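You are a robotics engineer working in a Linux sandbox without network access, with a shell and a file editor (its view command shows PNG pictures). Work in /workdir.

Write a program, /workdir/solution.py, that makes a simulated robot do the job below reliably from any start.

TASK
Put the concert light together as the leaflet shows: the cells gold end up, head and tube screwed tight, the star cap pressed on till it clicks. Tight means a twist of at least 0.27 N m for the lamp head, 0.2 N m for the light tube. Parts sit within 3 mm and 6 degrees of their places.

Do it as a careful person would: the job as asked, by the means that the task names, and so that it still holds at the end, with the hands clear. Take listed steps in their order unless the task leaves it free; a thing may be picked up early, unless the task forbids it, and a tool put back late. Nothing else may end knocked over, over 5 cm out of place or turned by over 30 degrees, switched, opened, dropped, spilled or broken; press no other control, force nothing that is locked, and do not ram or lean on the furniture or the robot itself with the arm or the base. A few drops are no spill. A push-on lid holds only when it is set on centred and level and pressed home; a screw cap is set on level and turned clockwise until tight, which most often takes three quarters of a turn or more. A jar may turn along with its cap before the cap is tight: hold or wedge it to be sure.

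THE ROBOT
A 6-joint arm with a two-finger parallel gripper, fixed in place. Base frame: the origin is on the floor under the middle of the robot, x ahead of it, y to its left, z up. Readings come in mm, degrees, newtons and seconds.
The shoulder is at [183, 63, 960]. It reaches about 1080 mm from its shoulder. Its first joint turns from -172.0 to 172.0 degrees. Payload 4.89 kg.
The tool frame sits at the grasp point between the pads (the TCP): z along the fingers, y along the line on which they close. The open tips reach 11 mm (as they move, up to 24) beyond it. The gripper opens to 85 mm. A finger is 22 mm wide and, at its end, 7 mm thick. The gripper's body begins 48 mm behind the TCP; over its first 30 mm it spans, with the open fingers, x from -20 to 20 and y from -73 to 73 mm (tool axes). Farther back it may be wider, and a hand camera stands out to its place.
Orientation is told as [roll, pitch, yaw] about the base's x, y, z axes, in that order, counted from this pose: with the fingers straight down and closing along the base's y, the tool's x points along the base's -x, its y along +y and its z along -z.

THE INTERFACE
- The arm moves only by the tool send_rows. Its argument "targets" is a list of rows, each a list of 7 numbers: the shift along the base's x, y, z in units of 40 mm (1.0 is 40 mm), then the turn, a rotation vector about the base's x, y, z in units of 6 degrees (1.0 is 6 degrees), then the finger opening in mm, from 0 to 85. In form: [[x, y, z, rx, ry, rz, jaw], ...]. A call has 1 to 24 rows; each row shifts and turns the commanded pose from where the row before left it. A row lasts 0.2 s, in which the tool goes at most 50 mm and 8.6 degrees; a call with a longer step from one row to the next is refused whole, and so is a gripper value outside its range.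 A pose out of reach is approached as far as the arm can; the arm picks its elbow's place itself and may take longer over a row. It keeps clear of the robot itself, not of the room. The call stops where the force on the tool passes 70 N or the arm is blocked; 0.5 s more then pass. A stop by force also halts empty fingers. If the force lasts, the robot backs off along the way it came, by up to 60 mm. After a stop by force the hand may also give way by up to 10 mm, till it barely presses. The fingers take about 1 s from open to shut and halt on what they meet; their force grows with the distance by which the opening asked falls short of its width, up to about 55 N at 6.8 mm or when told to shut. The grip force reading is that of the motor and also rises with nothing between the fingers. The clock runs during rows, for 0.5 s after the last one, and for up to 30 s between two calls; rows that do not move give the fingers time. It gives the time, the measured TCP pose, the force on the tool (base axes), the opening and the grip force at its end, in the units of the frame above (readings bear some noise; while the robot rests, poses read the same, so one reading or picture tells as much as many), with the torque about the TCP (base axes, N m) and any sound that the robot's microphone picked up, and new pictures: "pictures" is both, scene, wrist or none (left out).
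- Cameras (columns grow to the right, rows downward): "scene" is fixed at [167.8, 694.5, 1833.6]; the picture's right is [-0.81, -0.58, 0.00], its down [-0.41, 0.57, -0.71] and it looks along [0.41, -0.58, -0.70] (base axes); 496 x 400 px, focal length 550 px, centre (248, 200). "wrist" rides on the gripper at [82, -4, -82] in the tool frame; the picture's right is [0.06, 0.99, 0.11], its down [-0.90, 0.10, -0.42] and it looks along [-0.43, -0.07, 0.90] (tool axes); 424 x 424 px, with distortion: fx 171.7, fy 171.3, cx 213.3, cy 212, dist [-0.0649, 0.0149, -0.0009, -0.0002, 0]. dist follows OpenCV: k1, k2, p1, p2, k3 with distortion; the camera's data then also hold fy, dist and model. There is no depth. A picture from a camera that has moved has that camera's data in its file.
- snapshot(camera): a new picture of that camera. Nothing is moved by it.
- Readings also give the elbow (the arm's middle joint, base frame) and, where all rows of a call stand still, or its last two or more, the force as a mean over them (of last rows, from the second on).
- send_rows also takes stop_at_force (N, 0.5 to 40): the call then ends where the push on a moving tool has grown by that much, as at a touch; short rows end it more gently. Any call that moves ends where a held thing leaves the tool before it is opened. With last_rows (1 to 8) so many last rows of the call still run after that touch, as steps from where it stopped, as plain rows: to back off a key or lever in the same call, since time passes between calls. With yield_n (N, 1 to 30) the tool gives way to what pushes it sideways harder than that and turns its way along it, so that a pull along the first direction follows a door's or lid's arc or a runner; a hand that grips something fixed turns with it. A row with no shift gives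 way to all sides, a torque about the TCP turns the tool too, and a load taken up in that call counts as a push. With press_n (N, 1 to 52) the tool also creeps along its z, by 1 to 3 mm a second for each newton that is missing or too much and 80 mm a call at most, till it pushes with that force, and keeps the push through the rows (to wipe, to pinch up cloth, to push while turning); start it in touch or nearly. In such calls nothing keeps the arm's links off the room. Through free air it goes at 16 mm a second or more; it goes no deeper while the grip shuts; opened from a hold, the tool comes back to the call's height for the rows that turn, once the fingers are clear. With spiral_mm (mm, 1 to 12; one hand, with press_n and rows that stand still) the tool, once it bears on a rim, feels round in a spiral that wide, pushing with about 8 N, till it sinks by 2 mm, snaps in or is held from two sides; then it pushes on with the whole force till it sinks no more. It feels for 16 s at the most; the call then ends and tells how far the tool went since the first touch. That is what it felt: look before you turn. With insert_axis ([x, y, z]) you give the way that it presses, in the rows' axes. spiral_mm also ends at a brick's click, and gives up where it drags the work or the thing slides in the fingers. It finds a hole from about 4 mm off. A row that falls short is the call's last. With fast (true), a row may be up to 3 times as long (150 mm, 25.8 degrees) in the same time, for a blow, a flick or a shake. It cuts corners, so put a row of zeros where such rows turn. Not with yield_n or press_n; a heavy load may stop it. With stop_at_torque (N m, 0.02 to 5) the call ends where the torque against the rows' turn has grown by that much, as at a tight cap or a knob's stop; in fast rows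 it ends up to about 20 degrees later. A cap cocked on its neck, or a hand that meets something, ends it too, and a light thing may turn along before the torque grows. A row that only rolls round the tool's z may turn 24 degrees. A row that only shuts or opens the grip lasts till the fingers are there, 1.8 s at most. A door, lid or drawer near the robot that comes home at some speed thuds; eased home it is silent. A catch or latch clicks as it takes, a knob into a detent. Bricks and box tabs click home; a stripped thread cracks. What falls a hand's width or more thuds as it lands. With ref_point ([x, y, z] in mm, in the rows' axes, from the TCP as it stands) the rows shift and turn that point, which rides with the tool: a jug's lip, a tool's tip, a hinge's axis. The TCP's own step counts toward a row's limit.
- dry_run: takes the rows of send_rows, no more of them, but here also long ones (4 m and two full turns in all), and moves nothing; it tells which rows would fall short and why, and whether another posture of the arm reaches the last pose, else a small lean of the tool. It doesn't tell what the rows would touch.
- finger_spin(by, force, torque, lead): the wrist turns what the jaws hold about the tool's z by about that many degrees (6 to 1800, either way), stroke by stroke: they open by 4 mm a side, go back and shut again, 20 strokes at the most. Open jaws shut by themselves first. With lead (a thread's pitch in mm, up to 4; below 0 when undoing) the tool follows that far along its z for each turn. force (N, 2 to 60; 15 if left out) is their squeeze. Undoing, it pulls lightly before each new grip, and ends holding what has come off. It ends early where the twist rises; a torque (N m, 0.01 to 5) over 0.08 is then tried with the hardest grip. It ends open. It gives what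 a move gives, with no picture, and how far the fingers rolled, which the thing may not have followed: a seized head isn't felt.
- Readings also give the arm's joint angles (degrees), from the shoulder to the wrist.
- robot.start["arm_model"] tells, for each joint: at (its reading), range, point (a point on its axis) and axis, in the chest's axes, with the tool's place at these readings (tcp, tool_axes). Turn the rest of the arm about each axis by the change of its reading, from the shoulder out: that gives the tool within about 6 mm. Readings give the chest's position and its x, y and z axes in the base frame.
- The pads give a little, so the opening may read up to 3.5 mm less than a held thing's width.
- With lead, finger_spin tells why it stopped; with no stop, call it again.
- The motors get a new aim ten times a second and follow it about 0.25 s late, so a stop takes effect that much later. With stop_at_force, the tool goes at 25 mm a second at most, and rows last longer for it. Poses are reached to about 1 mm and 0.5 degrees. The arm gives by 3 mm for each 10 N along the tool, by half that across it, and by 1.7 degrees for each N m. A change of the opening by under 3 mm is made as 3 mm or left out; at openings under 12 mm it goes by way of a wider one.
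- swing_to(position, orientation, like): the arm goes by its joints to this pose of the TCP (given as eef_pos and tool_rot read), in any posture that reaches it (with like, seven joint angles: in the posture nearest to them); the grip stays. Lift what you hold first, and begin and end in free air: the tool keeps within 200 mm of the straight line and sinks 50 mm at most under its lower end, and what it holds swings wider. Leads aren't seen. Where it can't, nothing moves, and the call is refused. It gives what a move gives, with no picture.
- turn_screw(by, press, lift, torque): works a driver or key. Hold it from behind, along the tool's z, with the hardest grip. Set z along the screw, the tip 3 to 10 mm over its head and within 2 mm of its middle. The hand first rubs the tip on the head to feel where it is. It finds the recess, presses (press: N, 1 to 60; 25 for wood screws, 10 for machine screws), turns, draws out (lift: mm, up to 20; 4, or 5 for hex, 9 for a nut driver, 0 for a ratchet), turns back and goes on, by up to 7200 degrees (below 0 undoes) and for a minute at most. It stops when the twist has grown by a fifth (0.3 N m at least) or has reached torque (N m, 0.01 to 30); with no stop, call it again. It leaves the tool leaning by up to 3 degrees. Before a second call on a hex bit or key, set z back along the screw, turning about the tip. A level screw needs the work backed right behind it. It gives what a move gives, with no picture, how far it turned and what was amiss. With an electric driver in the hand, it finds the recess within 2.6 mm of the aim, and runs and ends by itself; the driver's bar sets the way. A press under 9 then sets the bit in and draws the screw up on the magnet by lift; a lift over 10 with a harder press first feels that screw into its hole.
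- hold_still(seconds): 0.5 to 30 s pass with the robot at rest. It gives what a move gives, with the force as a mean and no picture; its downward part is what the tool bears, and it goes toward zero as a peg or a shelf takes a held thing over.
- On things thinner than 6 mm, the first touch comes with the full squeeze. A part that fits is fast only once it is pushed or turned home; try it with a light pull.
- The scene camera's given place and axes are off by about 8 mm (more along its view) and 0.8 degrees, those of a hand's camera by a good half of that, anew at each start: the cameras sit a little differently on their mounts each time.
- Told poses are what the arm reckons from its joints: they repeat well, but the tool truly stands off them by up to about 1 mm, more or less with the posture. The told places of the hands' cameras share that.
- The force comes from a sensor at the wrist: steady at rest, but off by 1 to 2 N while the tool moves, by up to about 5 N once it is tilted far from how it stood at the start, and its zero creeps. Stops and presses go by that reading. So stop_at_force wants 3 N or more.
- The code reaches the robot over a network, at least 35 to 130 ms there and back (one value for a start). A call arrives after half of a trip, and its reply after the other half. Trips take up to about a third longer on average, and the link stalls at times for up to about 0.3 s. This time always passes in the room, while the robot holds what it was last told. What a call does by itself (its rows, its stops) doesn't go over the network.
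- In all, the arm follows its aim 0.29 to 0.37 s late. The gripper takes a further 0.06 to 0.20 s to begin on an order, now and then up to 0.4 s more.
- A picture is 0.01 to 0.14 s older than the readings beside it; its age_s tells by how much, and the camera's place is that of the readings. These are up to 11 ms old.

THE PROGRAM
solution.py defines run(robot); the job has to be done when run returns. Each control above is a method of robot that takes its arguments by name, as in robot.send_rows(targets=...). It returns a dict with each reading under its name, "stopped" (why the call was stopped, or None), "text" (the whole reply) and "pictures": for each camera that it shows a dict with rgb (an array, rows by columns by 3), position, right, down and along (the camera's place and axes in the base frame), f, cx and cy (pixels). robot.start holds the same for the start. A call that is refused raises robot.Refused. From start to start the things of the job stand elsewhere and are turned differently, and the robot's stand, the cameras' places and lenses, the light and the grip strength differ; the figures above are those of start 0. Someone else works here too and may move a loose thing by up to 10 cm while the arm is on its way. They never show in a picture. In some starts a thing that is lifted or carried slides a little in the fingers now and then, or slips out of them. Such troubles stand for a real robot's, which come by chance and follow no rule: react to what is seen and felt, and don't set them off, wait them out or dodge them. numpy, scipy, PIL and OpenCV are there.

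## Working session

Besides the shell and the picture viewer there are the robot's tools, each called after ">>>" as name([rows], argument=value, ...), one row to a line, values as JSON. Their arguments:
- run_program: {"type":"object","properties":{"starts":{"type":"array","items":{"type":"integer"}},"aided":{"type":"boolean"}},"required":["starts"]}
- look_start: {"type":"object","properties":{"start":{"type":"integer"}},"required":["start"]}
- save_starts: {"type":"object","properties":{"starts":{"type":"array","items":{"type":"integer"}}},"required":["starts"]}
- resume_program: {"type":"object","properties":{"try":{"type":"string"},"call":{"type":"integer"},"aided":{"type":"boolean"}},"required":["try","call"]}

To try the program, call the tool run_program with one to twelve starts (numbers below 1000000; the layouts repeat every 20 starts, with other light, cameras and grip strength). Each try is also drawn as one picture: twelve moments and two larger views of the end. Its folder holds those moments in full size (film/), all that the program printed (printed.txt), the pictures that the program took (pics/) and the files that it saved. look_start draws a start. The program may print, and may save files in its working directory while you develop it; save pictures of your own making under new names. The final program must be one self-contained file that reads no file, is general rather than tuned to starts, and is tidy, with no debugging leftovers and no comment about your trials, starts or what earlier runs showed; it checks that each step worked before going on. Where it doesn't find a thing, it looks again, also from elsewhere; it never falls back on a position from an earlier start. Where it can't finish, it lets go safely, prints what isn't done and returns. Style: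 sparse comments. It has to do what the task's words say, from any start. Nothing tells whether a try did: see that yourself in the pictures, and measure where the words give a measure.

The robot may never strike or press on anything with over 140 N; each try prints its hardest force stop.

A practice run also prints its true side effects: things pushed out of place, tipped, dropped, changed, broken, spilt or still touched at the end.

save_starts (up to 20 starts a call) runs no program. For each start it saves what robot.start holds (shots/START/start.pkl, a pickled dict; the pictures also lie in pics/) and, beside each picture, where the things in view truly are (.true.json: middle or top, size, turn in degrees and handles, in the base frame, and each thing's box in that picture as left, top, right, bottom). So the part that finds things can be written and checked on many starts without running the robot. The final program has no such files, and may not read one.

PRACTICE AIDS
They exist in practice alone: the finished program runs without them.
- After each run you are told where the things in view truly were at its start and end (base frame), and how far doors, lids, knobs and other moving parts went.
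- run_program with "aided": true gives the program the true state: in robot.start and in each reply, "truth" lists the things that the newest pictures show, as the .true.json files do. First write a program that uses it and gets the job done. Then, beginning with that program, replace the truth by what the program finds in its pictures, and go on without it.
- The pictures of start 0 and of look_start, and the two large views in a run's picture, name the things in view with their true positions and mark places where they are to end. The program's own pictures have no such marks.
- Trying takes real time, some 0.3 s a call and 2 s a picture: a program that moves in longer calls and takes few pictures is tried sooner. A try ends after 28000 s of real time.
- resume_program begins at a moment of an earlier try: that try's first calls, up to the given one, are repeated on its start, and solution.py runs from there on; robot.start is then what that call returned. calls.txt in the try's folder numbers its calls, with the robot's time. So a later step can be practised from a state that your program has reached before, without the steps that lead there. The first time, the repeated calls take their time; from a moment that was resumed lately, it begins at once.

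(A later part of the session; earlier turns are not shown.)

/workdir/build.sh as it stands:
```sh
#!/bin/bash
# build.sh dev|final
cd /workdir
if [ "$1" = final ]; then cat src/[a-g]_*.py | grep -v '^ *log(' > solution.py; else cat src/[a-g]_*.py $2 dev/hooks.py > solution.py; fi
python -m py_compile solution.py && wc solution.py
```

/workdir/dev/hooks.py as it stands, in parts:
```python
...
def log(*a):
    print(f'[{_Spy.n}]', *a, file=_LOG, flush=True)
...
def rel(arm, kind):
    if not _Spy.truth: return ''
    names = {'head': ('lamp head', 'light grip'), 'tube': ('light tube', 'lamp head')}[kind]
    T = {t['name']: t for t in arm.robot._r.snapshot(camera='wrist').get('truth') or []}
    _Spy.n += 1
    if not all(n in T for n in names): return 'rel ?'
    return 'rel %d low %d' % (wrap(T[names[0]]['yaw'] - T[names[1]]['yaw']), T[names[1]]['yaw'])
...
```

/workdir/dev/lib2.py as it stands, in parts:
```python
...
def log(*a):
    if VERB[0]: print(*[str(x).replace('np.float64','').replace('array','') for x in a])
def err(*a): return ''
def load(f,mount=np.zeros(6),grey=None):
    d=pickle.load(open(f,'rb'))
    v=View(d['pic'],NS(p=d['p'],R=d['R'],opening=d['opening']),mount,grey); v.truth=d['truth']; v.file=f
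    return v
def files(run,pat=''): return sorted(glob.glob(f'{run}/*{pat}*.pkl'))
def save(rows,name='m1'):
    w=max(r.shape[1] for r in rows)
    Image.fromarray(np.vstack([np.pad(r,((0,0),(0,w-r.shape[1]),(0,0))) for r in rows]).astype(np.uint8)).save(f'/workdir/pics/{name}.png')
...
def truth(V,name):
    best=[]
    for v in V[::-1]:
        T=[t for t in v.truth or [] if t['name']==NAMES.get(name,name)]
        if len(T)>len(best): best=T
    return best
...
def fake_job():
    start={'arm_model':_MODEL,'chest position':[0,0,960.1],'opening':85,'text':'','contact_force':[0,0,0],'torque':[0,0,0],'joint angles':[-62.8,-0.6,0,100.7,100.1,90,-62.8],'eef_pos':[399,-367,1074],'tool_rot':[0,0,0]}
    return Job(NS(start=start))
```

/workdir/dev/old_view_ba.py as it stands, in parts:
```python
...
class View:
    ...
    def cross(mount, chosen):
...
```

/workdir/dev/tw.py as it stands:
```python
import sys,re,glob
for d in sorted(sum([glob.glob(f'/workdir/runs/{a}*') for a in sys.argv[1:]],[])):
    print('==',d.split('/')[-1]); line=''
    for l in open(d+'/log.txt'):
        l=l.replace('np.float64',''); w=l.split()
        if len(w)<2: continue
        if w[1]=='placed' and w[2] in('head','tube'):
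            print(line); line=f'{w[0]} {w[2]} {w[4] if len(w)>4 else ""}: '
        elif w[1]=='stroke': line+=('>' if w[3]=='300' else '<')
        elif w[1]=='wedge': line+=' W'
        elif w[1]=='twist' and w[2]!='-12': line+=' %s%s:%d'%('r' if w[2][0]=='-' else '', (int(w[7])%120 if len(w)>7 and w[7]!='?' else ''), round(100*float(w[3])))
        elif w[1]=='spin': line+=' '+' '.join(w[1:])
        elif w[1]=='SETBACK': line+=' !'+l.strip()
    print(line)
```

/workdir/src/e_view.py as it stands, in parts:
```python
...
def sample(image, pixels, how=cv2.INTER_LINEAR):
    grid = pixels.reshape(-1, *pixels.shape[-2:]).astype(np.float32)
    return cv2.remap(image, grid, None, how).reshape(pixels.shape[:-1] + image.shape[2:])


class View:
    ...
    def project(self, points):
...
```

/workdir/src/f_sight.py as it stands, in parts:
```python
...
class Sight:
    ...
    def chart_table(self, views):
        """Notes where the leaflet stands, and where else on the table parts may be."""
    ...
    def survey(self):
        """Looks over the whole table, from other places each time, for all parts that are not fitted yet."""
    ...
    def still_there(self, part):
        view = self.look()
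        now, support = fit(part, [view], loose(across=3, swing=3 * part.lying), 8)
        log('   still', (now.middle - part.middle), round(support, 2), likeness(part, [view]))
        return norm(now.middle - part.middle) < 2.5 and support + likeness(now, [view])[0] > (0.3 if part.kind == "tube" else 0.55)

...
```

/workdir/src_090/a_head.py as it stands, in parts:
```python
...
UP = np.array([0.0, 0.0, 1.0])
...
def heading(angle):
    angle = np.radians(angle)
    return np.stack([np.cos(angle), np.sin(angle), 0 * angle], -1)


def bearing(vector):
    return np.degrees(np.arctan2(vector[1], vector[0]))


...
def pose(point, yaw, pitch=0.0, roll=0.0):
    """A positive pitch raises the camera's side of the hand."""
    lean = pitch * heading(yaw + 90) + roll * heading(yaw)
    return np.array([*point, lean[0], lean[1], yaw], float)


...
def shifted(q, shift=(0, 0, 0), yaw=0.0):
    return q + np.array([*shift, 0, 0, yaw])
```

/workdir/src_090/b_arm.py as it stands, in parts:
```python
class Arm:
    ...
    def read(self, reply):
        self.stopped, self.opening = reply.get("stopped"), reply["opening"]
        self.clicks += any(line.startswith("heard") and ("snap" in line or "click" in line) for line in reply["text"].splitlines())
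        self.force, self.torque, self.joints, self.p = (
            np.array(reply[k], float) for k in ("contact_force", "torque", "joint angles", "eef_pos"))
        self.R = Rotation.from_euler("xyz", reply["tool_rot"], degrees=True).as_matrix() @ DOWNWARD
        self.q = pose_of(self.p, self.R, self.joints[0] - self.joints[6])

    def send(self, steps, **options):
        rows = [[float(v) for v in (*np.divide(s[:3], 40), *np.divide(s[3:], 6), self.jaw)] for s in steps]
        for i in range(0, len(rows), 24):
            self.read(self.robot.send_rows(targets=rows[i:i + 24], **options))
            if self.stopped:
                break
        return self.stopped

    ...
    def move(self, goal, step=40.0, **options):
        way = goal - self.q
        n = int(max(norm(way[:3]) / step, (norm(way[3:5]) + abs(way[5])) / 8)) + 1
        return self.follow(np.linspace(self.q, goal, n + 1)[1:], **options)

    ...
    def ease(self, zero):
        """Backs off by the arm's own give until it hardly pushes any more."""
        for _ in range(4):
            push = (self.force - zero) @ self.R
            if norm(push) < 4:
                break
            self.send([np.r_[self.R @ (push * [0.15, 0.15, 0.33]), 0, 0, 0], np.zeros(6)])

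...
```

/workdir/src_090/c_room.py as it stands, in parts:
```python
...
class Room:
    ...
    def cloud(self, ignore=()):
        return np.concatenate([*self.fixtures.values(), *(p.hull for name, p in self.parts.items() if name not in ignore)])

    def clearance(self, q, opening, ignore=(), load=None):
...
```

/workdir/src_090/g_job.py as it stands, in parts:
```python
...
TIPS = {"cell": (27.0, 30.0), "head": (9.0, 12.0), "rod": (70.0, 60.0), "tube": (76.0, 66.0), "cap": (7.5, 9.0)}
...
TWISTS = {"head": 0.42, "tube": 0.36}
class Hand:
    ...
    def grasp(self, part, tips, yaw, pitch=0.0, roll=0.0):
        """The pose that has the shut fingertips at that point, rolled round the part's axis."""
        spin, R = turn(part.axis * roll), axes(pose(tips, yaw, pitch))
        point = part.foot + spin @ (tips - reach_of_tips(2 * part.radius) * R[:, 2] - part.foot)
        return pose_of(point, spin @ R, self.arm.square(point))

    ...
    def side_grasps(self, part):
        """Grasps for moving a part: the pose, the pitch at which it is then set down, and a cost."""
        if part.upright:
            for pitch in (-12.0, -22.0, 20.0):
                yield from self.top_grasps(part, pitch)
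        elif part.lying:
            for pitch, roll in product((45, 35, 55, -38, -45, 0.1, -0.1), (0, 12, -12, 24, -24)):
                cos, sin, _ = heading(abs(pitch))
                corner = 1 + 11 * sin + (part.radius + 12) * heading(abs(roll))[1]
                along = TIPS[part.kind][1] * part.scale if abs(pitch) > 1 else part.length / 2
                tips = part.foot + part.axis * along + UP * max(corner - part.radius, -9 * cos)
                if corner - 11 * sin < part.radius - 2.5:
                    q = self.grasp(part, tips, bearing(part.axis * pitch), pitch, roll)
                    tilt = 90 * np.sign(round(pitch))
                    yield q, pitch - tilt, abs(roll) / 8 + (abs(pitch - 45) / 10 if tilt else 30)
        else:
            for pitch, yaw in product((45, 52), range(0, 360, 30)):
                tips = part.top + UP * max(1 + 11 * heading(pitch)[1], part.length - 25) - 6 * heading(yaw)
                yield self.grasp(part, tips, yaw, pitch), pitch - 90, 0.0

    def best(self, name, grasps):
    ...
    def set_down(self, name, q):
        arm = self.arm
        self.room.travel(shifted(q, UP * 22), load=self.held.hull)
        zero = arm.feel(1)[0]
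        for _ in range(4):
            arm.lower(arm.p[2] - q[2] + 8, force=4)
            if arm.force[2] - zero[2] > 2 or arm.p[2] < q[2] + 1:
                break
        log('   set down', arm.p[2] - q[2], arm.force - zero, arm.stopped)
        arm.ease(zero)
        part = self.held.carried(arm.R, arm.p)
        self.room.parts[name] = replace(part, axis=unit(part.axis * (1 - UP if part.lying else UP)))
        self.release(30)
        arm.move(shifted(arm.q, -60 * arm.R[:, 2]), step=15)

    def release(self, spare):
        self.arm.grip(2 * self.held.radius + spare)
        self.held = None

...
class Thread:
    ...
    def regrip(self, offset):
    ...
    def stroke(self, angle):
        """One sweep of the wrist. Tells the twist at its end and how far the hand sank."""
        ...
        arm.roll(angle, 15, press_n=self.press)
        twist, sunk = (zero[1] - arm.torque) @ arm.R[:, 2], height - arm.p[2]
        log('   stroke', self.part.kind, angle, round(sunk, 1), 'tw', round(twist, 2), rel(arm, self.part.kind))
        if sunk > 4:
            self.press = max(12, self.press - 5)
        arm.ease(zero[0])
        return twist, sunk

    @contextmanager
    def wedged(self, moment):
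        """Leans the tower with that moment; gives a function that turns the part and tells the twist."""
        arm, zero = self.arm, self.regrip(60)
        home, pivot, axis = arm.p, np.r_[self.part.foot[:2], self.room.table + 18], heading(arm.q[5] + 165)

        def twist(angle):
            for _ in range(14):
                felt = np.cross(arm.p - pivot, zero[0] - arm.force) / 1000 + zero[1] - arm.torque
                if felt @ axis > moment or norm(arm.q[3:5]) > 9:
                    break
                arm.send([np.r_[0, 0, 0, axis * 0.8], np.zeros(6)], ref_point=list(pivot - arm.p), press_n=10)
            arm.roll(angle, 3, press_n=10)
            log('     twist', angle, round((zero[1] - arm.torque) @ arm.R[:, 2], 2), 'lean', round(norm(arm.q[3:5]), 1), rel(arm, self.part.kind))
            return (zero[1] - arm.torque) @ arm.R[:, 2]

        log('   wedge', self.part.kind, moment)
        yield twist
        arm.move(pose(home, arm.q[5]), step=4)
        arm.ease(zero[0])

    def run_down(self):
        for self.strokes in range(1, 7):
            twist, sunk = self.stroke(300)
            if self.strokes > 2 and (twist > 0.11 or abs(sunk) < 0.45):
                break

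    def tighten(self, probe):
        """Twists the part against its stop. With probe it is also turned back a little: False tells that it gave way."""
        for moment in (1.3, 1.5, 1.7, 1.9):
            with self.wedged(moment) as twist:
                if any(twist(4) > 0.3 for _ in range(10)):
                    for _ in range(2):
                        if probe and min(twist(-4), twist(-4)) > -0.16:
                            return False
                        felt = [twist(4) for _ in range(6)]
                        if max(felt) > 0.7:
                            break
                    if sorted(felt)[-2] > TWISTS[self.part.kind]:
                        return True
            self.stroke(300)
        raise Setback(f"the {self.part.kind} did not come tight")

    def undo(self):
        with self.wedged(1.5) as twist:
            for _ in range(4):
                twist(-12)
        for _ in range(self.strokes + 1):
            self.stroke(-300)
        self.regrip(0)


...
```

```bash
cd /workdir && sed -i 's/> (0.3 if part.kind == "tube" else 0.55)/> 0.5/' src/f_sight.py && cat > dev/s3.py <<'E'
exec(open('/workdir/dev/lib2.py').read())
from multiprocessing import Pool
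def setup(r):
    F=files(r); V=[load(f) for f in F[:6]]
    J=fake_job(); S=J.sight; room=J.room
    tt=min(truth(V,k)[0]['foot_top_z'][0] for k in ('head','cap') if truth(V,k))
    def find_table(views):
        room.table=tt+.3; S.chart_table(views)
    S.find_table=find_table
    it=iter(V); S.circle=lambda *a: V; S.look_from=lambda q: next(it); room.lowest=lambda *a,**k:0
    S.survey(); del room.lowest, S.circle, S.look_from, S.find_table
    return J,V
def one(r):
    J,V=setup(r); room=J.room; H=J.hand
    pickle.dump((room.table,room.fixtures,room.parts,J.sight.bare,J.sight.scale),open('/tmp/room%s.pkl'%r.split('start')[1],'wb'))
    part=room.parts['tube']
    opts=H.best('tube',H.side_grasps(part))
    im=np.median([sample(v.smooth,v.project(np.moveaxis(np.mgrid[-150:150,-150:150,0:1],0,-1)[:,:,0]+part.middle)) for v in V],axis=0)*1.5
    for p in room.cloud(['tube']):
        i,j=(p-part.middle+150)[:2].round().astype(int)
        if 0<=i<300 and 0<=j<300: im[i,j]=[255,0,0]
    return r[-7:],len(opts),[(q[3:].round(),round(j),p,round(room.clearance(q,j,['tube']),1)) for q,j,p in opts[:2]],im.clip(0,255)
if __name__=='__main__':
  R=sorted(sum([glob.glob('/workdir/runs/'+a) for a in sys.argv[1:]],[]),key=lambda s:int(s.split('start')[1]))
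  ims=[]
  with Pool(2) as P:
    for l in P.imap(one,R): print(*l[:3],flush=True); ims.append(l[3])
  save([np.hstack(ims[i:i+5]) for i in range(0,len(ims),5)])
E
OMP_NUM_THREADS=1 python dev/s3.py '04[23]_*' | sed 's/np.float64//g; s/array//g'
```

```text
_start0 40 [(([-33.,  12.,  71.]), 54, np.int64(-55), (19.8)), (([-46.,   6.,  66.]), 54, np.int64(-45), (17.7))]
_start1 30 [(([-3., 41., 41.]), 53, np.int64(-55), (16.4)), (([-11.,  35.,  38.]), 53, np.int64(-55), (10.2))]
_start2 40 [(([  -1.,  -45., -182.]), 52, np.int64(-45), (28.0)), (([  -1.,  -35., -182.]), 52, np.int64(-55), (36.1))]
_start3 20 [(([  0.,   0., -10.]), 56, (0.1), (14.1)), (([   0.,    0., -190.]), 56, (-0.1), (44.6))]
_start4 54 [(([-38.,  27.,  72.]), 54, np.int64(-45), (22.5)), (([-28.,  24.,  70.]), 54, np.int64(-55), (26.6))]
_start5 32 [(([-4., 50., 37.]), 55, np.int64(-45), (15.0)), (([-6., 36., 30.]), 55, np.int64(-55), (13.5))]
_start6 60 [(([  31.,  -33., -137.]), 53, np.int64(-45), (30.3)), (([  24.,  -26., -137.]), 53, np.int64(-55), (48.1))]
_start7 38 [(([-45.,  10.,  94.]), 53, np.int64(-45), (15.4)), (([-45.,   1.,  89.]), 53, np.int64(-45), (12.3))]
_start8 48 [(([   6.,  -45., -172.]), 53, np.int64(-45), (27.1)), (([   5.,  -35., -172.]), 53, np.int64(-55), (45.0))]
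_start9 30 [(([-46., -18.,  79.]), 53, np.int64(-45), (13.2)), (([-36., -21.,  82.]), 53, np.int64(-55), (19.8))]
start10 50 [(([-45.,   0.,  90.]), 52, np.int64(-45), (27.9)), (([-35.,   0.,  90.]), 52, np.int64(-55), (39.2))]
start11 50 [(([-43., -15., 109.]), 52, np.int64(-45), (16.1)), (([-33., -11., 109.]), 52, np.int64(-55), (23.9))]
start12 38 [(([-37.,  -4., 116.]), 53, np.int64(-55), (16.1)), (([-29., -23., 108.]), 53, np.int64(-55), (12.6))]
start13 54 [(([ -16.,  -42., -200.]), 51, np.int64(-45), (19.8)), (([ -12.,  -33., -200.]), 51, np.int64(-55), (21.1))]
start14 60 [(([  18.,  -41., -156.]), 54, np.int64(-45), (31.3)), (([  14.,  -32., -156.]), 54, np.int64(-55), (49.1))]
start15 54 [(([ 45.,   0., -90.]), 52, np.int64(-45), (28.5)), (([ 35.,   0., -90.]), 52, np.int64(-55), (43.4))]
start16 52 [(([-43.,  15.,  71.]), 55, np.int64(-45), (18.1)), (([-33.,  11.,  71.]), 55, np.int64(-55), (35.0))]
start17 50 [(([ 20.,  40., -27.]), 55, np.int64(-45), (31.8)), (([ 16.,  31., -27.]), 55, np.int64(-55), (49.7))]
start18 58 [(([ 45.,   4., -85.]), 54, np.int64(-45), (30.5)), (([ 35.,   3., -85.]), 54, np.int64(-55), (48.4))]
start19 0 []
```

View /workdir/pics/m1.png

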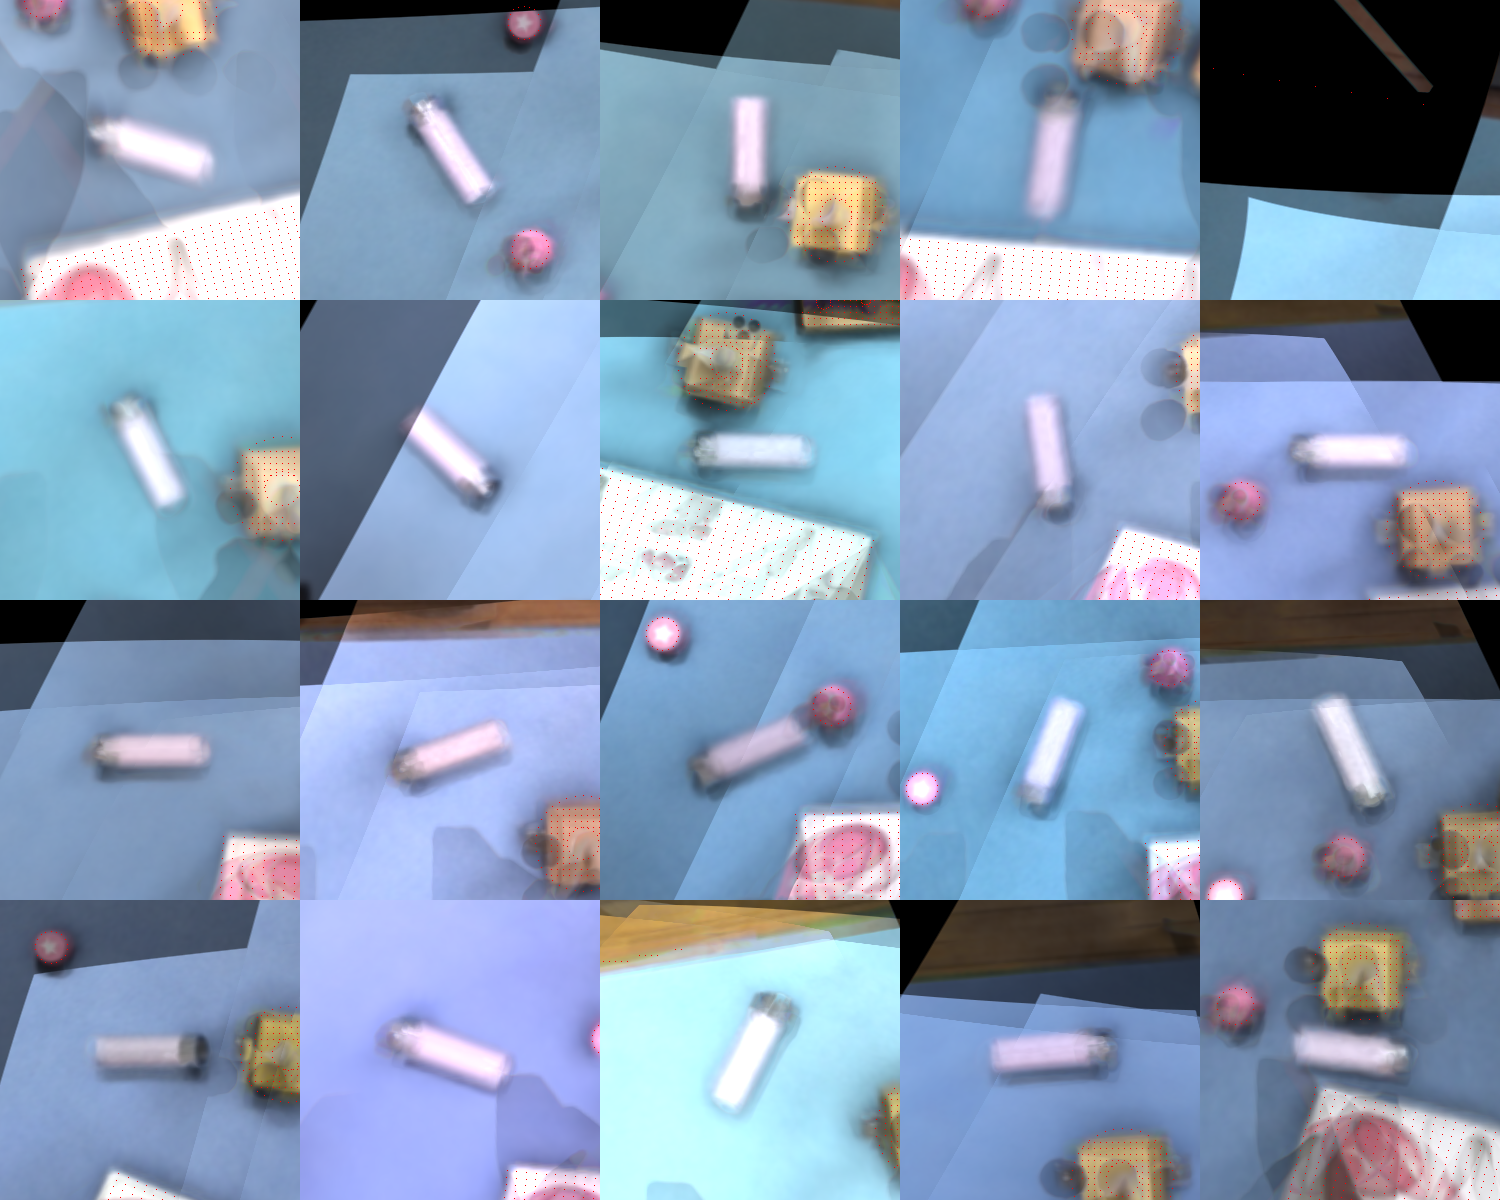

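```bash
cd /workdir && cat > /tmp/a.py <<'E'
exec(open('/workdir/dev/lib2.py').read())
for n in (19,3):
    J=fake_job(); room=J.room; H=J.hand
    room.table,room.fixtures,room.parts,J.sight.bare,J.sight.scale=pickle.load(open(f'/tmp/room{n}.pkl','rb'))
    part=room.parts['tube']
    for roll in (0,12,-12):
      print(n,'roll',roll)
      for pitch in (55,45,35,20,.1,-.1,-20,-38,-45):
        row=[]
        for along in (15,30,45,54,66,80,92):
            cos, sin, _ = heading(abs(pitch))
            corner = 1 + 11 * sin + (part.radius + 12) * heading(abs(roll))[1]
            tips = part.foot + part.axis * along + UP * max(corner - part.radius, -9 * cos)
            q = H.grasp(part, tips, bearing(part.axis * pitch), pitch, roll)
            row.append(min(room.clearance(shifted(q,UP*z),2*part.radius+10,['tube']) for z in (0,30,60)))
        print('%5s'%pitch,np.round(row,1))
E
OMP_NUM_THREADS=1 python /tmp/a.py
```

```text
19 roll 0
   55 [0. 0. 0. 0. 0. 0. 0.]
   45 [0.  0.  0.  0.  0.  0.  0.3]
   35 [0.  0.  0.  0.  0.  2.6 8.7]
   20 [0.  0.  0.  0.  0.  0.4 5.8]
  0.1 [2.3 0.  0.  0.  0.  0.  0.5]
 -0.1 [2.3 0.  0.  0.  0.  0.  0.5]
  -20 [0.  0.  0.  0.  0.  0.4 5.8]
  -38 [0. 0. 0. 0. 0. 0. 0.]
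  -45 [-10.6 -10.6 -10.6 -10.6 -10.6 -10.6 -10.6]
19 roll 12
   55 [0. 0. 0. 0. 0. 0. 0.]
   45 [0. 0. 0. 0. 0. 0. 0.]
   35 [0.  0.  0.  0.  0.  0.7 8. ]
   20 [0.  0.  0.  0.  0.  0.  4.2]
  0.1 [0.  0.  0.  0.  0.  0.  0.4]
 -0.1 [0.  0.  0.  0.  0.  0.  0.4]
  -20 [0.  0.  0.  0.  0.  0.  4.2]
  -38 [0. 0. 0. 0. 0. 0. 0.]
  -45 [-11.2 -11.2 -11.2 -11.2 -11.2 -11.2 -11.2]
19 roll -12
   55 [0. 0. 0. 0. 0. 0. 0.]
   45 [0. 0. 0. 0. 0. 0. 8.]
   35 [ 0.   0.   0.   0.   2.7  8.1 13.9]
   20 [0.  0.  0.  0.  0.3 1.5 8.9]
  0.1 [3.  0.  0.  0.  0.  0.  0.4]
 -0.1 [3.  0.  0.  0.  0.  0.  0.4]
  -20 [0.  0.  0.  0.  0.3 1.5 8.9]
  -38 [0.  0.  0.  0.  0.  0.  4.6]
  -45 [-11.2 -11.2 -11.2 -11.2 -11.2 -11.2 -11.2]
3 roll 0
   55 [-1. -1. -1. -1. -1. -1. -1.]
   45 [-1. -1. -1. -1. -1. -1. -1.]
   35 [-1. -1. -1. -1. -1. -1. -1.]
   20 [25.9 31.4 40.  46.6 44.2 -1.  -1. ]
  0.1 [ 6.7  6.7  7.9 11.8 19.7 30.7 41.5]
 -0.1 [10.4 24.7 39.5 48.  38.4 27.7 17.5]
  -20 [28.1 24.  12.5  5.7  0.  -1.  -1. ]
  -38 [-1. -1. -1. -1. -1. -1. -1.]
  -45 [-1. -1. -1. -1. -1. -1. -1.]
3 roll 12
   55 [-1. -1. -1. -1. -1. -1. -1.]
   45 [-1. -1. -1. -1. -1. -1. -1.]
   35 [-1. -1. -1. -1. -1. -1. -1.]
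   20 [28.6 42.7 48.4 48.4 -1.  -1.  -1. ]
  0.1 [23.1 23.5 24.5 26.4 32.2 41.1 50.3]
 -0.1 [20.9 32.3 45.3 49.  39.2 28.2 18.6]
  -20 [28.6 25.9 13.6  7.1 -1.  -1.  -1. ]
  -38 [-1. -1. -1. -1. -1. -1. -1.]
  -45 [-1. -1. -1. -1. -1. -1. -1.]
3 roll -12
   55 [-1. -1. -1. -1. -1. -1. -1.]
   45 [-1. -1. -1. -1. -1. -1. -1.]
   35 [29.7 -1.  -1.  -1.  -1.  -1.  -1. ]
   20 [14.9 20.3 30.8 38.5 37.4 26.7 -1. ]
  0.1 [ 0.   0.   0.   0.3 10.6 24.4 36.4]
 -0.1 [ 9.3 24.3 39.3 42.5 32.9 21.4 12.1]
  -20 [28.5 21.   9.9  1.4  0.   0.  -1. ]
  -38 [-1. -1. -1. -1. -1. -1. -1.]
  -45 [-1. -1. -1. -1. -1. -1. -1.]
```

```bash
cd /workdir && python - <<'E'
p='src/g_job.py'; s=open(p).read()
old=s[s.index("            for pitch, roll in product((45"):s.index("        else:\n            for pitch, yaw in product((45, 52)")]
new='''            for pitch, roll, share in product((45, 35, 55, -38, 0.1, -0.1), (0, 12, -12, 24, -24), (0, 0.5, 0.85, -0.85)):
                (cos, sin, _), tilt = heading(abs(pitch)), 90 * np.sign(round(pitch))
                corner = 1 + 11 * sin + (part.radius + 12) * heading(abs(roll))[1]
                along = TIPS[part.kind][1] * part.scale if tilt else part.length / 2
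                along += share * max(0, part.length - along - 11)
                tips = part.foot + part.axis * along + UP * max(corner - part.radius, -9 * cos)
                if corner - 11 * sin < part.radius - 2.5 and (share >= 0 or not tilt):
                    cost = abs(roll) / 8 + 4 * abs(share) + (abs(pitch - 45) / 10 if tilt else 30)
                    yield self.grasp(part, tips, bearing(part.axis * pitch), pitch, roll), pitch - tilt, cost
'''
s=s.replace(old,new); open(p,'w').write(s)
E
python dev/tw.py 090 | cut -c1-420; grep -n "twist" runs/090_start1/log.txt | awk '{print $6}' | tr '\n' ' '
```

```text
== 090_start1

[262] head -137: >>>> W 39:1 36:10 35:6 34:10 32:24 30:30 28:25 27:28 26:26 27:23> W 25:11 23:5 21:15 19:27 17:34 r22:3 r24:-4 W<<<<< spin -32 true [-30.0]
[515] head -2: >>>> W 59:13 58:10 57:9 54:23 52:25 48:15 45:25 42:33 r45:4 r49:0 W<<<<< spin 32 true [29.0]
[722] head 147: >>>> W 81:12 78:21 75:27 73:27 72:25 72:20 71:33 r75:5 r79:-2 W<<<<< spin -32 true [-30.0]
[914] head -74: >>>> W 99:18 95:23 93:28 90:29 89:30 r93:6 r97:-6 W<<<<< spin 43 true [44.0]
[1096] head 66: >>>> W 117:12 114:23 111:26 110:25 109:21 108:20 107:20 106:43 r109:10 r112:0 W<<<<< spin -7 true [-10.0]
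[1290] head -152: >>>> W 21:8 17:17 14:26 12:31 r16:5 r19:-2 W<<<<< spin -58 true [-56.0]
[1476] head -19: >>>> W 33:9 30:20 27:24 25:23 25:19 25:21 24:19 22:33 r25:1 r28:-7 W<<<<< spin 9 true [7.0]
[1667] head 123: >>>> W 63:10 62:3 60:4 59:16 56:28 56:44 r56:-17 r58:-21 56:23 55:57 56:35 55:20 55:32 56:57 r56:-12 r58:-29 56:19 55:53 55:40 56:21 56:17 55:46
[1872] tube -75: >>>> W 112:0 110:15 108:15 105:15 103:22 100:8 98:50 98:44 98:39 98:46 98:53 98:55 98:58 98:33 98:30 98:63 98:79 98:49 98:23
== 090_start14

[275] head 77: >>> W 38:0 35:0 33:4 31:15 29:20 27:31 r30:7 r33:2 W<<<< spin -18 true [-15.0]
[460] head 90: >>>> W 51:1 47:3 44:6 41:11 39:16 39:14 37:30 r40:-1 r44:-12 W<<<<< spin 32 true [30.0]
[672] head -5: >>>> W 69:31 r72:-28 r76:-26 73:28 71:34 68:70 68:24 68:83 68:90
[864] tube -89: >>> W 113:13 110:6 108:6 106:10 105:15 106:31 106:44 105:52 106:44 106:27 105:38 106:62 106:57 106:49 106:43 105:51 106:64 106:61
== 090_start2
 ![18] SETBACK the grip and the lamp head were not both found ![143] SETBACK the tube was not found ![235] SETBACK the tube was not found ![327] SETBACK the tube was not found ![410] SETBACK the tube was not found
== 090_start6
 ![114] SETBACK the tube was not found ![197] SETBACK the tube was not found ![280] SETBACK the tube was not found ![363] SETBACK the tube was not found ![383] SETBACK found no free way for the arm
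5.2 5.1 5.5 5.4 5.3 5.6 5.4 5.1 5.2 5.4 5.5 6.1 6.2 6.3 6.2 6.3 6.3 6.1 6.2 6.5 6.8 5.5 5.5 6.1 6.1 6.2 6.0 5.9 5.8 5.9 6.0 5.3 5.2 6.2 7.3 5.9 5.9 6.4 6.3 6.4 6.4 6.4 6.5 6.6 5.1 5.3 5.5 6.5 5.4 5.3 5.4 5.1 5.3 5.2 5.0 5.4 5.4 5.5 6.4 6.1 6.1 6.1 6.0 6.1 6.1 6.1 6.1 6.1 6.3 5.4 6.0 6.4 6.8 5.3 5.2 5.1 5.1 5.2 5.1 5.2 6.3 6.4 6.5 5.5 5.6 5.7 5.6 5.6 5.6 5.6 5.5 5.9 5.8 5.5 6.4 6.7 6.7 4.8 4.9 4.9 5.3 5.2 5.3 5.4 5.4 5.5 6.0 5.8 5.9 6.0 6.1 6.4 6.5 6.4 6.6 6.4 6.6 6.7 6.4 5.3 6.2 6.4 6.3 6.3 6.3 6.1 6.3 6.1 6.2 6.3 6.1 6.2 6.0 6.0 6.2 6.1 6.1 5.8 
```

```bash
cd /workdir && grep -n "share" src/g_job.py && grep -n "wedged.twist\|twist" runs/090_start1/moves.txt | sed -n 1,30p | cut -c1-200; grep -n "stroke" runs/090_start1/log.txt | head -30
```

```text
34:            for pitch, roll, share in product((45, 35, 55, -38, 0.1, -0.1), (0, 12, -12, 24, -24), (0, 0.5, 0.85, -0.85)):
38:                along += share * max(0, part.length - along - 11)
40:                if corner - 11 * sin < part.radius - 2.5 and (share >= 0 or not tilt):
41:                    cost = abs(roll) / 8 + 4 * abs(share) + (abs(pitch - 45) / 10 if tilt else 30)
258:317 mount.fasten.tighten.<genexpr>.twist 483.7 [540.5, -238.7, 852.8] [-0.4, 0.0, 18.8] F [-0.8, 1.0, 12.1] T [0.13, 0.2, 0.03] o 37.2 
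259:318 mount.fasten.tighten.<genexpr>.twist 484.8 [540.5, -237.7, 852.9] [-1.2, 0.2, 18.7] F [-0.8, 0.7, 12.1] T [0.3, 0.22, 0.02] o 37.2 
260:319 mount.fasten.tighten.<genexpr>.twist 485.8 [540.3, -236.0, 853.3] [-2.2, 0.4, 18.7] F [-0.2, -0.5, 10.1] T [0.11, 0.23, 0.0] o 37.2 
261:320 mount.fasten.tighten.<genexpr>.twist 486.9 [540.2, -235.0, 853.2] [-2.9, 0.6, 18.6] F [-0.8, -0.4, 12.2] T [0.22, 0.2, 0.0] o 37.2 
262:321 mount.fasten.tighten.<genexpr>.twist 487.9 [540.0, -233.8, 853.4] [-3.7, 0.7, 18.5] F [0.0, -2.4, 9.7] T [0.38, 0.25, -0.03] o 37.2 
263:322 mount.fasten.tighten.<genexpr>.twist 489.0 [539.7, -232.8, 853.4] [-4.2, 0.8, 18.5] F [-1.1, -3.2, 11.2] T [0.53, 0.24, -0.04] o 37.2 
264:323 mount.fasten.tighten.<genexpr>.twist 490.1 [539.3, -232.2, 853.7] [-4.6, 0.7, 18.3] F [-0.9, -5.0, 11.2] T [0.65, 0.2, -0.02] o 37.2 
265:324 mount.fasten.tighten.<genexpr>.twist 491.1 [539.3, -231.4, 853.5] [-5.2, 0.8, 18.6] F [-1.8, -7.3, 11.5] T [0.85, 0.16, -0.03] o 37.2 
266:325 mount.fasten.tighten.<genexpr>.twist.roll 492.2 [539.3, -231.5, 853.5] [-5.2, 0.6, 14.8] F [-0.6, -6.4, 10.6] T [0.83, 0.14, 0.02] o 37.2 
267:327 mount.fasten.tighten.<genexpr>.twist.roll 493.3 [539.7, -231.5, 853.6] [-5.1, 0.5, 10.8] F [-2.0, -6.1, 11.3] T [0.85, 0.09, 0.11] o 37.2 
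268:329 mount.fasten.tighten.<genexpr>.twist.roll 494.4 [539.0, -231.0, 853.6] [-5.5, -0.2, 6.9] F [-1.3, -8.3, 11.0] T [0.79, 0.18, 0.07] o 37.2 
269:331 mount.fasten.tighten.<genexpr>.twist.roll 495.6 [539.6, -231.1, 853.6] [-5.4, -0.2, 2.9] F [-2.1, -6.4, 10.8] T [0.67, 0.14, 0.11] o 37.2 
270:333 mount.fasten.tighten.<genexpr>.twist.roll 496.7 [539.8, -231.2, 853.6] [-5.3, -0.4, -0.8] F [-2.1, -7.3, 11.1] T [0.75, 0.16, 0.24] o 37.2 
271:335 mount.fasten.tighten.<genexpr>.twist.roll 497.9 [539.0, -230.9, 853.6] [-5.5, -1.1, -4.8] F [-1.9, -7.4, 11.0] T [0.75, 0.11, 0.31] o 37.2 
272:337 mount.fasten.tighten.<genexpr>.twist.roll 499.2 [539.0, -231.2, 853.6] [-5.2, -1.3, -8.9] F [-1.9, -8.6, 11.2] T [0.79, 0.15, 0.26] o 37.2 
273:339 mount.fasten.tighten.<genexpr>.twist.roll 500.3 [539.1, -231.5, 853.6] [-4.9, -1.5, -12.7] F [-3.0, -5.8, 11.5] T [0.72, 0.22, 0.28] o 37.2 
274:341 mount.fasten.tighten.<genexpr>.twist.roll 501.5 [539.5, -231.4, 853.6] [-5.0, -1.5, -16.6] F [-2.0, -7.4, 10.8] T [0.78, 0.19, 0.26] o 37.2 
275:343 mount.fasten.tighten.<genexpr>.twist.roll 502.6 [538.9, -231.2, 853.6] [-4.9, -2.3, -20.9] F [-2.8, -6.9, 11.3] T [0.7, 0.1, 0.24] o 37.2 
294:364 mount.fasten.tighten.<genexpr>.twist 533.1 [540.5, -239.1, 852.0] [-0.2, 0.3, 19.0] F [-0.7, 2.6, 11.8] T [0.16, 0.13, 0.01] o 37.6 
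295:365 mount.fasten.tighten.<genexpr>.twist 534.2 [540.1, -237.8, 852.1] [-1.0, 0.3, 19.0] F [0.4, 1.1, 9.7] T [0.36, 0.2, -0.01] o 37.6 
296:366 mount.fasten.tighten.<genexpr>.twist 535.4 [540.2, -236.4, 852.4] [-2.1, 0.5, 18.9] F [-0.2, 0.0, 12.2] T [0.26, 0.09, 0.0] o 37.6 
297:367 mount.fasten.tighten.<genexpr>.twist 536.5 [540.5, -235.0, 852.6] [-2.9, 1.0, 18.9] F [0.7, -0.3, 12.5] T [0.26, 0.14, -0.01] o 37.6 
298:368 mount.fasten.tighten.<genexpr>.twist 537.6 [539.9, -233.8, 852.7] [-3.6, 1.0, 18.8] F [0.0, -2.0, 11.8] T [0.34, 0.08, -0.02] o 37.6 
299:369 mount.fasten.tighten.<genexpr>.twist 538.6 [539.8, -232.8, 852.9] [-4.2, 1.1, 18.7] F [-1.2, -3.1, 11.6] T [0.49, 0.3, -0.03] o 37.6 
300:370 mount.fasten.tighten.<genexpr>.twist 539.7 [539.6, -232.1, 852.7] [-4.7, 1.1, 18.6] F [-1.4, -4.8, 9.2] T [0.63, 0.16, -0.03] o 37.6 
301:371 mount.fasten.tighten.<genexpr>.twist 540.7 [539.4, -231.2, 852.9] [-5.2, 1.3, 18.9] F [-2.1, -6.6, 11.3] T [0.84, 0.11, -0.04] o 37.6 
302:372 mount.fasten.tighten.<genexpr>.twist.roll 541.9 [539.1, -231.2, 852.9] [-5.4, 1.1, 15.1] F [-2.9, -5.8, 11.3] T [0.68, 0.19, 0.11] o 37.6 
303:374 mount.fasten.tighten.<genexpr>.twist 543.0 [538.7, -230.5, 852.9] [-5.9, 1.2, 14.7] F [-1.9, -8.0, 11.6] T [0.89, 0.22, -0.02] o 37.6 
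304:375 mount.fasten.tighten.<genexpr>.twist.roll 544.1 [538.8, -230.4, 853.0] [-6.0, 1.1, 11.0] F [-3.5, -8.7, 11.2] T [0.9, 0.28, 0.03] o 37.6 
305:377 mount.fasten.tighten.<genexpr>.twist.roll 545.2 [538.9, -230.3, 853.0] [-6.1, 0.9, 7.3] F [-4.2, -9.2, 11.7] T [0.89, 0.28, 0.13] o 37.6 
73:[271]    stroke head 300 1.2 tw 0.03 rel -76 low -100
74:[282]    stroke head 300 1.2 tw 0.04 rel -15 low -101
75:[294]    stroke head 300 1.3 tw 0.03 rel 46 low -102
76:[308]    stroke head 300 0.5 tw 0.13 rel -79 low 83
88:[355]    stroke head 300 0.1 tw 0.15 rel -95 low 119
102:[426]    stroke head -300 -1.0 tw -0.04 rel -115 low 113
103:[437]    stroke head -300 -1.4 tw -0.03 rel -176 low 114
104:[449]    stroke head -300 -1.4 tw -0.05 rel 122 low 116
105:[460]    stroke head -300 -0.4 tw -0.04 rel 60 low 118
106:[470]    stroke head -300 -0.1 tw -0.04 rel -3 low 120
115:[523]    stroke head 300 1.1 tw 0.04 rel 59 low 119
116:[533]    stroke head 300 1.3 tw 0.04 rel 120 low 118
117:[544]    stroke head 300 1.6 tw 0.04 rel -180 low 118
118:[556]    stroke head 300 0.2 tw 0.13 rel 61 low -62
135:[638]    stroke head -300 -1.1 tw -0.04 rel 31 low -68
136:[650]    stroke head -300 -1.0 tw -0.05 rel -32 low -66
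137:[661]    stroke head -300 -1.0 tw -0.04 rel -92 low -65
138:[671]    stroke head -300 -0.4 tw -0.04 rel -154 low -63
139:[683]    stroke head -300 0.0 tw -0.03 rel 143 low -61
146:[730]    stroke head 300 1.1 tw 0.02 rel -152 low -62
147:[741]    stroke head 300 1.1 tw 0.05 rel -90 low -63
148:[751]    stroke head 300 1.0 tw 0.02 rel -30 low -64
149:[763]    stroke head 300 0.5 tw 0.13 rel -155 low 122
165:[837]    stroke head -300 -0.8 tw -0.04 rel -177 low 112
166:[849]    stroke head -300 -1.3 tw -0.06 rel 121 low 114
167:[860]    stroke head -300 -1.1 tw -0.05 rel 58 low 116
168:[869]    stroke head -300 -0.4 tw -0.04 rel -4 low 118
169:[882]    stroke head -300 0.3 tw -0.03 rel -66 low 120
176:[923]    stroke head 300 1.4 tw 0.02 rel -13 low 119
177:[933]    stroke head 300 1.5 tw 0.05 rel 48 low 118
```

```bash
cd /workdir && python - <<'E'
p='src/g_job.py'; s=open(p).read()
old=s[s.index("    @contextmanager"):s.index("    def run_down")]
new='''    @contextmanager
    def wedged(self):
        """Leans the tower, and harder as long as it turns along. Gives a function that turns the part and tells the twist."""
        arm, zero = self.arm, self.regrip(70)
        home, pivot, axis = arm.p, np.r_[self.part.foot[:2], self.room.table + 18], heading(arm.q[5] + 160)
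        moment = 1.3

        def twist(angle):
            nonlocal moment
            for _ in range(14):
                felt = np.cross(arm.p - pivot, zero[0] - arm.force) / 1000 + zero[1] - arm.torque
                if felt @ axis > moment or norm(arm.q[3:5]) > 9:
                    break
                arm.send([np.r_[0, 0, 0, axis * 0.8], np.zeros(6)], ref_point=list(pivot - arm.p), press_n=10)
            arm.roll(angle, 3, press_n=10)
            torque = (zero[1] - arm.torque) @ arm.R[:, 2]
            log('     twist', angle, round(torque, 2), 'lean', round(norm(arm.q[3:5]), 1), rel(arm, self.part.kind), round(moment, 2))
            if 0.15 < torque < 0.4:
                moment = min(2.0, moment + 0.1)
            return torque

        log('   wedge', self.part.kind, moment)
        yield twist
        arm.move(pose(home, arm.q[5]), step=4)
        arm.ease(zero[0])

'''
s=s.replace(old,new)
old=s[s.index("        for moment in (1.3"):s.index("            self.stroke(300)\n        raise")]
new='''        for _ in range(4):
            with self.wedged() as twist:
                if any(twist(4) > 0.3 for _ in range(12)):
                    for _ in range(1 + probe):
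                        if probe and min(twist(-4), twist(-4)) > -0.16:
                            return False
                        felt = [0, 0]
                        while len(felt) < 10 and felt[-2] < TWISTS[self.part.kind] and felt[-1] < 0.7:
                            felt = sorted(felt + [twist(4)])
                        if felt[-1] >= 0.7:
                            return True
                    if felt[-2] >= TWISTS[self.part.kind]:
                        return True
'''
s=s.replace(old,new).replace("self.wedged(1.5)","self.wedged()")
open(p,'w').write(s)
E
./build.sh dev
```

```text
 1306  7990 65698 solution.py
```

>>> run_program(starts=[2,3,6,8,9,19,0,4], aided=true)

```text
start 2: the program ran to its end; ended at 10935 s after 7587 calls; force stops 0; side effects: wr head was turned back after it was tightened; picture: runs/091_start2/film.png
truly, at the start (base frame, mm): slim cell middle [579.0, 42.0, 762.0], turned 1.0 degrees; slim cell middle [578.0, 4.0, 762.0], turned 156.0 degrees; slim cell middle [577.0, -35.0, 762.0], turned 39.0 degrees; glitter rod middle [577.0, -75.0, 786.0], turned -129.0 degrees; lamp head middle [649.0, -525.0, 758.0], turned -30.0 degrees; light tube middle [496.0, -355.0, 752.0], turned -91.0 degrees; star cap middle [350.0, -586.0, 745.0], turned 6.0 degrees; light grip middle [559.0, -268.0, 784.0], turned -96.0 degrees
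truly, at the end (base frame, mm): glitter rod middle [577.0, -75.0, 786.0], turned -129.0 degrees; lamp head middle [559.0, -267.0, 841.0], turned 93.0 degrees; light tube middle [450.0, -419.0, 788.0], turned 29.0 degrees; light grip middle [559.0, -267.0, 784.0], turned 121.0 degrees; leaflet middle [772.0, -204.0, 863.0], turned -97.0 degrees; cell holder middle [578.0, -15.0, 747.0], turned -91.0 degrees
Setback: the head did not come off.
Setback: the head did not come tight.
Setback: the head did not come off.
Setback: the head did not come off.
Setback: the head did not come off.
Not done: head, rod, tube, cap

start 3: the program ran to its end; ended at 126 s after 100 calls; force stops 0; side effects: none; picture: runs/091_start3/film.png
truly, at the start (base frame, mm): slim cell middle [753.0, -74.0, 759.0], turned -80.0 degrees; slim cell middle [733.0, -112.0, 759.0], turned -154.0 degrees; slim cell middle [713.0, -150.0, 759.0], turned -42.0 degrees; glitter rod middle [692.0, -190.0, 786.0], turned 101.0 degrees; lamp head middle [626.0, -430.0, 755.0], turned 163.0 degrees; light tube middle [781.0, -363.0, 749.0], turned 81.0 degrees; star cap middle [602.0, -538.0, 741.0], turned -85.0 degrees
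truly, at the end (base frame, mm): slim cell middle [753.0, -74.0, 759.0], turned -80.0 degrees; slim cell middle [733.0, -112.0, 759.0], turned -154.0 degrees; slim cell middle [713.0, -150.0, 759.0], turned -42.0 degrees; glitter rod middle [692.0, -190.0, 786.0], turned 101.0 degrees; lamp head middle [626.0, -430.0, 755.0], turned 163.0 degrees; light tube middle [781.0, -363.0, 749.0], turned 81.0 degrees; star cap middle [602.0, -538.0, 741.0], turned -85.0 degrees; light grip middle [660.0, -290.0, 784.0], turned -111.0 degrees; leaflet middle [977.0, -380.0, 860.0], turned -95.0 degrees
Setback: found no free way for the arm.
Setback: found no free way for the arm.
Setback: found no free way for the arm.
Setback: found no free way for the arm.
Setback: found no free way for the arm.
Not done: cell 1, cell 2, cell 3, head, rod, tube, cap

start 6: the program ran to its end; ended at 1587 s after 1061 calls; force stops 0; side effects: none; picture: runs/091_start6/film.png
truly, at the start (base frame, mm): slim cell middle [566.0, -13.0, 761.0], turned -122.0 degrees; slim cell middle [544.0, -45.0, 761.0], turned 80.0 degrees; slim cell middle [523.0, -78.0, 761.0], turned 67.0 degrees; glitter rod middle [500.0, -113.0, 786.0], turned 98.0 degrees; lamp head middle [820.0, -413.0, 757.0], turned 82.0 degrees; light tube middle [583.0, -546.0, 752.0], turned -43.0 degrees; star cap middle [526.0, -254.0, 744.0], turned -48.0 degrees
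truly, at the end (base frame, mm): glitter rod middle [500.0, -113.0, 786.0], turned 98.0 degrees; lamp head middle [631.0, -192.0, 838.0], turned -46.0 degrees; light tube middle [512.0, -480.0, 789.0], turned 31.0 degrees; star cap middle [526.0, -254.0, 744.0], turned -48.0 degrees; cell holder middle [533.0, -62.0, 746.0], turned -124.0 degrees; light grip middle [631.0, -192.0, 784.0], turned -123.0 degrees; leaflet middle [937.0, -129.0, 858.0], turned -107.0 degrees
Setback: found no free way for the arm.
Setback: the rod has moved.
Setback: the rod has moved.
Setback: the rod has moved.
Setback: the rod has moved.
Setback: the rod has moved.
Not done: rod, tube, cap

start 8: the program ran to its end; ended at 5585 s after 3774 calls; force stops 0; side effects: none; picture: runs/091_start8/film.png
truly, at the start (base frame, mm): slim cell middle [515.0, 36.0, 765.0], turned -77.0 degrees; slim cell middle [546.0, 12.0, 765.0], turned 159.0 degrees; slim cell middle [576.0, -13.0, 765.0], turned -50.0 degrees; glitter rod middle [608.0, -39.0, 790.0], turned -71.0 degrees; lamp head middle [720.0, -170.0, 761.0], turned -162.0 degrees; light tube middle [690.0, -388.0, 755.0], turned -82.0 degrees; star cap middle [521.0, -202.0, 748.0], turned -28.0 degrees
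truly, at the end (base frame, mm): glitter rod middle [614.0, -212.0, 900.0], turned 25.0 degrees; lamp head middle [614.0, -212.0, 842.0], turned 52.0 degrees; light tube middle [614.0, -212.0, 907.0], turned 73.0 degrees; star cap middle [614.0, -212.0, 963.0], turned -53.0 degrees; light grip middle [614.0, -212.0, 788.0], turned -100.0 degrees; cell holder middle [561.0, -1.0, 750.0], turned -39.0 degrees; leaflet middle [911.0, -146.0, 865.0], turned -105.0 degrees
Setback: the arm was stopped on its way (stopped in row 14: the held thing left the tool; the commanded pose is now the measured one).
The concert light is put together.

start 9: the program ran to its end; ended at 1363 s after 932 calls; force stops 0; side effects: none; picture: runs/091_start9/film.png
truly, at the start (base frame, mm): slim cell middle [523.0, 274.0, 763.0], turned -119.0 degrees; slim cell middle [530.0, 237.0, 763.0], turned 85.0 degrees; slim cell middle [538.0, 199.0, 763.0], turned -157.0 degrees; glitter rod middle [546.0, 159.0, 787.0], turned -107.0 degrees; lamp head middle [590.0, -209.0, 759.0], turned 108.0 degrees; light tube middle [540.0, -100.0, 754.0], turned 180.0 degrees; star cap middle [666.0, -322.0, 746.0], turned 165.0 degrees; cell holder middle [534.0, 218.0, 748.0], turned -79.0 degrees
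truly, at the end (base frame, mm): glitter rod middle [618.0, -15.0, 896.0], turned 134.0 degrees; lamp head middle [618.0, -15.0, 838.0], turned 171.0 degrees; light tube middle [618.0, -15.0, 902.0], turned -36.0 degrees; star cap middle [618.0, -15.0, 957.0], turned -171.0 degrees; light grip middle [618.0, -15.0, 785.0], turned -24.0 degrees; leaflet middle [767.0, 140.0, 870.0], turned -85.0 degrees; cell holder middle [534.0, 218.0, 748.0], turned -79.0 degrees
Setback: found no free way for the arm.
Setback: the rod has moved.
Setback: the rod has moved.
The concert light is put together.

start 19: the program ran to its end; ended at 4831 s after 3181 calls; force stops 0; side effects: none; picture: runs/091_start19/film.png
truly, at the start (base frame, mm): slim cell middle [539.0, 61.0, 774.0], turned -44.0 degrees; slim cell middle [540.0, 23.0, 774.0], turned -106.0 degrees; slim cell middle [541.0, -16.0, 774.0], turned 79.0 degrees; glitter rod middle [541.0, -57.0, 799.0], turned 57.0 degrees; lamp head middle [655.0, -300.0, 770.0], turned 172.0 degrees; light tube middle [699.0, -185.0, 765.0], turned -7.0 degrees; star cap middle [496.0, -334.0, 758.0], turned 37.0 degrees
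truly, at the end (base frame, mm): glitter rod middle [620.0, -174.0, 908.0], turned 157.0 degrees; lamp head middle [620.0, -174.0, 850.0], turned 72.0 degrees; light tube middle [620.0, -174.0, 914.0], turned -88.0 degrees; star cap middle [620.0, -174.0, 970.0], turned 58.0 degrees; light grip middle [620.0, -174.0, 796.0], turned 19.0 degrees; cell holder middle [540.0, 3.0, 760.0], turned -89.0 degrees; leaflet middle [888.0, -30.0, 886.0], turned -105.0 degrees
The concert light is put together.

start 0: the program ran to its end; ended at 5278 s after 3620 calls; force stops 0; side effects: none; picture: runs/091_start0/film.png
truly, at the start (base frame, mm): slim cell middle [778.0, 282.0, 763.0], turned 41.0 degrees; slim cell middle [772.0, 243.0, 763.0], turned 15.0 degrees; slim cell middle [766.0, 203.0, 763.0], turned 86.0 degrees; glitter rod middle [760.0, 161.0, 788.0], turned -38.0 degrees; lamp head middle [698.0, -162.0, 758.0], turned -120.0 degrees; light tube middle [848.0, -53.0, 753.0], turned 163.0 degrees; star cap middle [976.0, -250.0, 745.0], turned 147.0 degrees
truly, at the end (base frame, mm): glitter rod middle [707.0, -39.0, 900.0], turned 50.0 degrees; lamp head middle [707.0, -39.0, 841.0], turned 131.0 degrees; light tube middle [707.0, -39.0, 907.0], turned -22.0 degrees; star cap middle [707.0, -39.0, 965.0], turned 156.0 degrees; light grip middle [707.0, -39.0, 786.0], turned -112.0 degrees; leaflet middle [1013.0, 34.0, 862.0], turned -77.0 degrees; cell holder middle [769.0, 223.0, 747.0], turned -99.0 degrees
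Setback: the rod does not sit in its place.
The concert light is put together.

start 4: the program ran to its end; ended at 1330 s after 902 calls; force stops 0; side effects: none; picture: runs/091_start4/film.png
truly, at the start (base frame, mm): slim cell middle [601.0, 157.0, 768.0], turned -63.0 degrees; slim cell middle [592.0, 116.0, 768.0], turned 158.0 degrees; slim cell middle [584.0, 76.0, 768.0], turned -148.0 degrees; glitter rod middle [575.0, 33.0, 794.0], turned -150.0 degrees; lamp head middle [499.0, -201.0, 764.0], turned -130.0 degrees; light tube middle [372.0, -464.0, 758.0], turned 155.0 degrees; star cap middle [420.0, -197.0, 750.0], turned -168.0 degrees; light grip middle [578.0, -162.0, 791.0], turned -100.0 degrees
truly, at the end (base frame, mm): glitter rod middle [579.0, -162.0, 910.0], turned 101.0 degrees; lamp head middle [578.0, -162.0, 848.0], turned 39.0 degrees; light tube middle [578.0, -162.0, 917.0], turned -30.0 degrees; star cap middle [578.0, -162.0, 976.0], turned -152.0 degrees; light grip middle [578.0, -162.0, 791.0], turned -24.0 degrees; leaflet middle [887.0, -157.0, 879.0], turned -109.0 degrees; cell holder middle [588.0, 96.0, 752.0], turned -102.0 degrees
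Setback: the rod has moved.
Setback: the rod has moved.
Setback: the rod has moved.
The concert light is put together.
```

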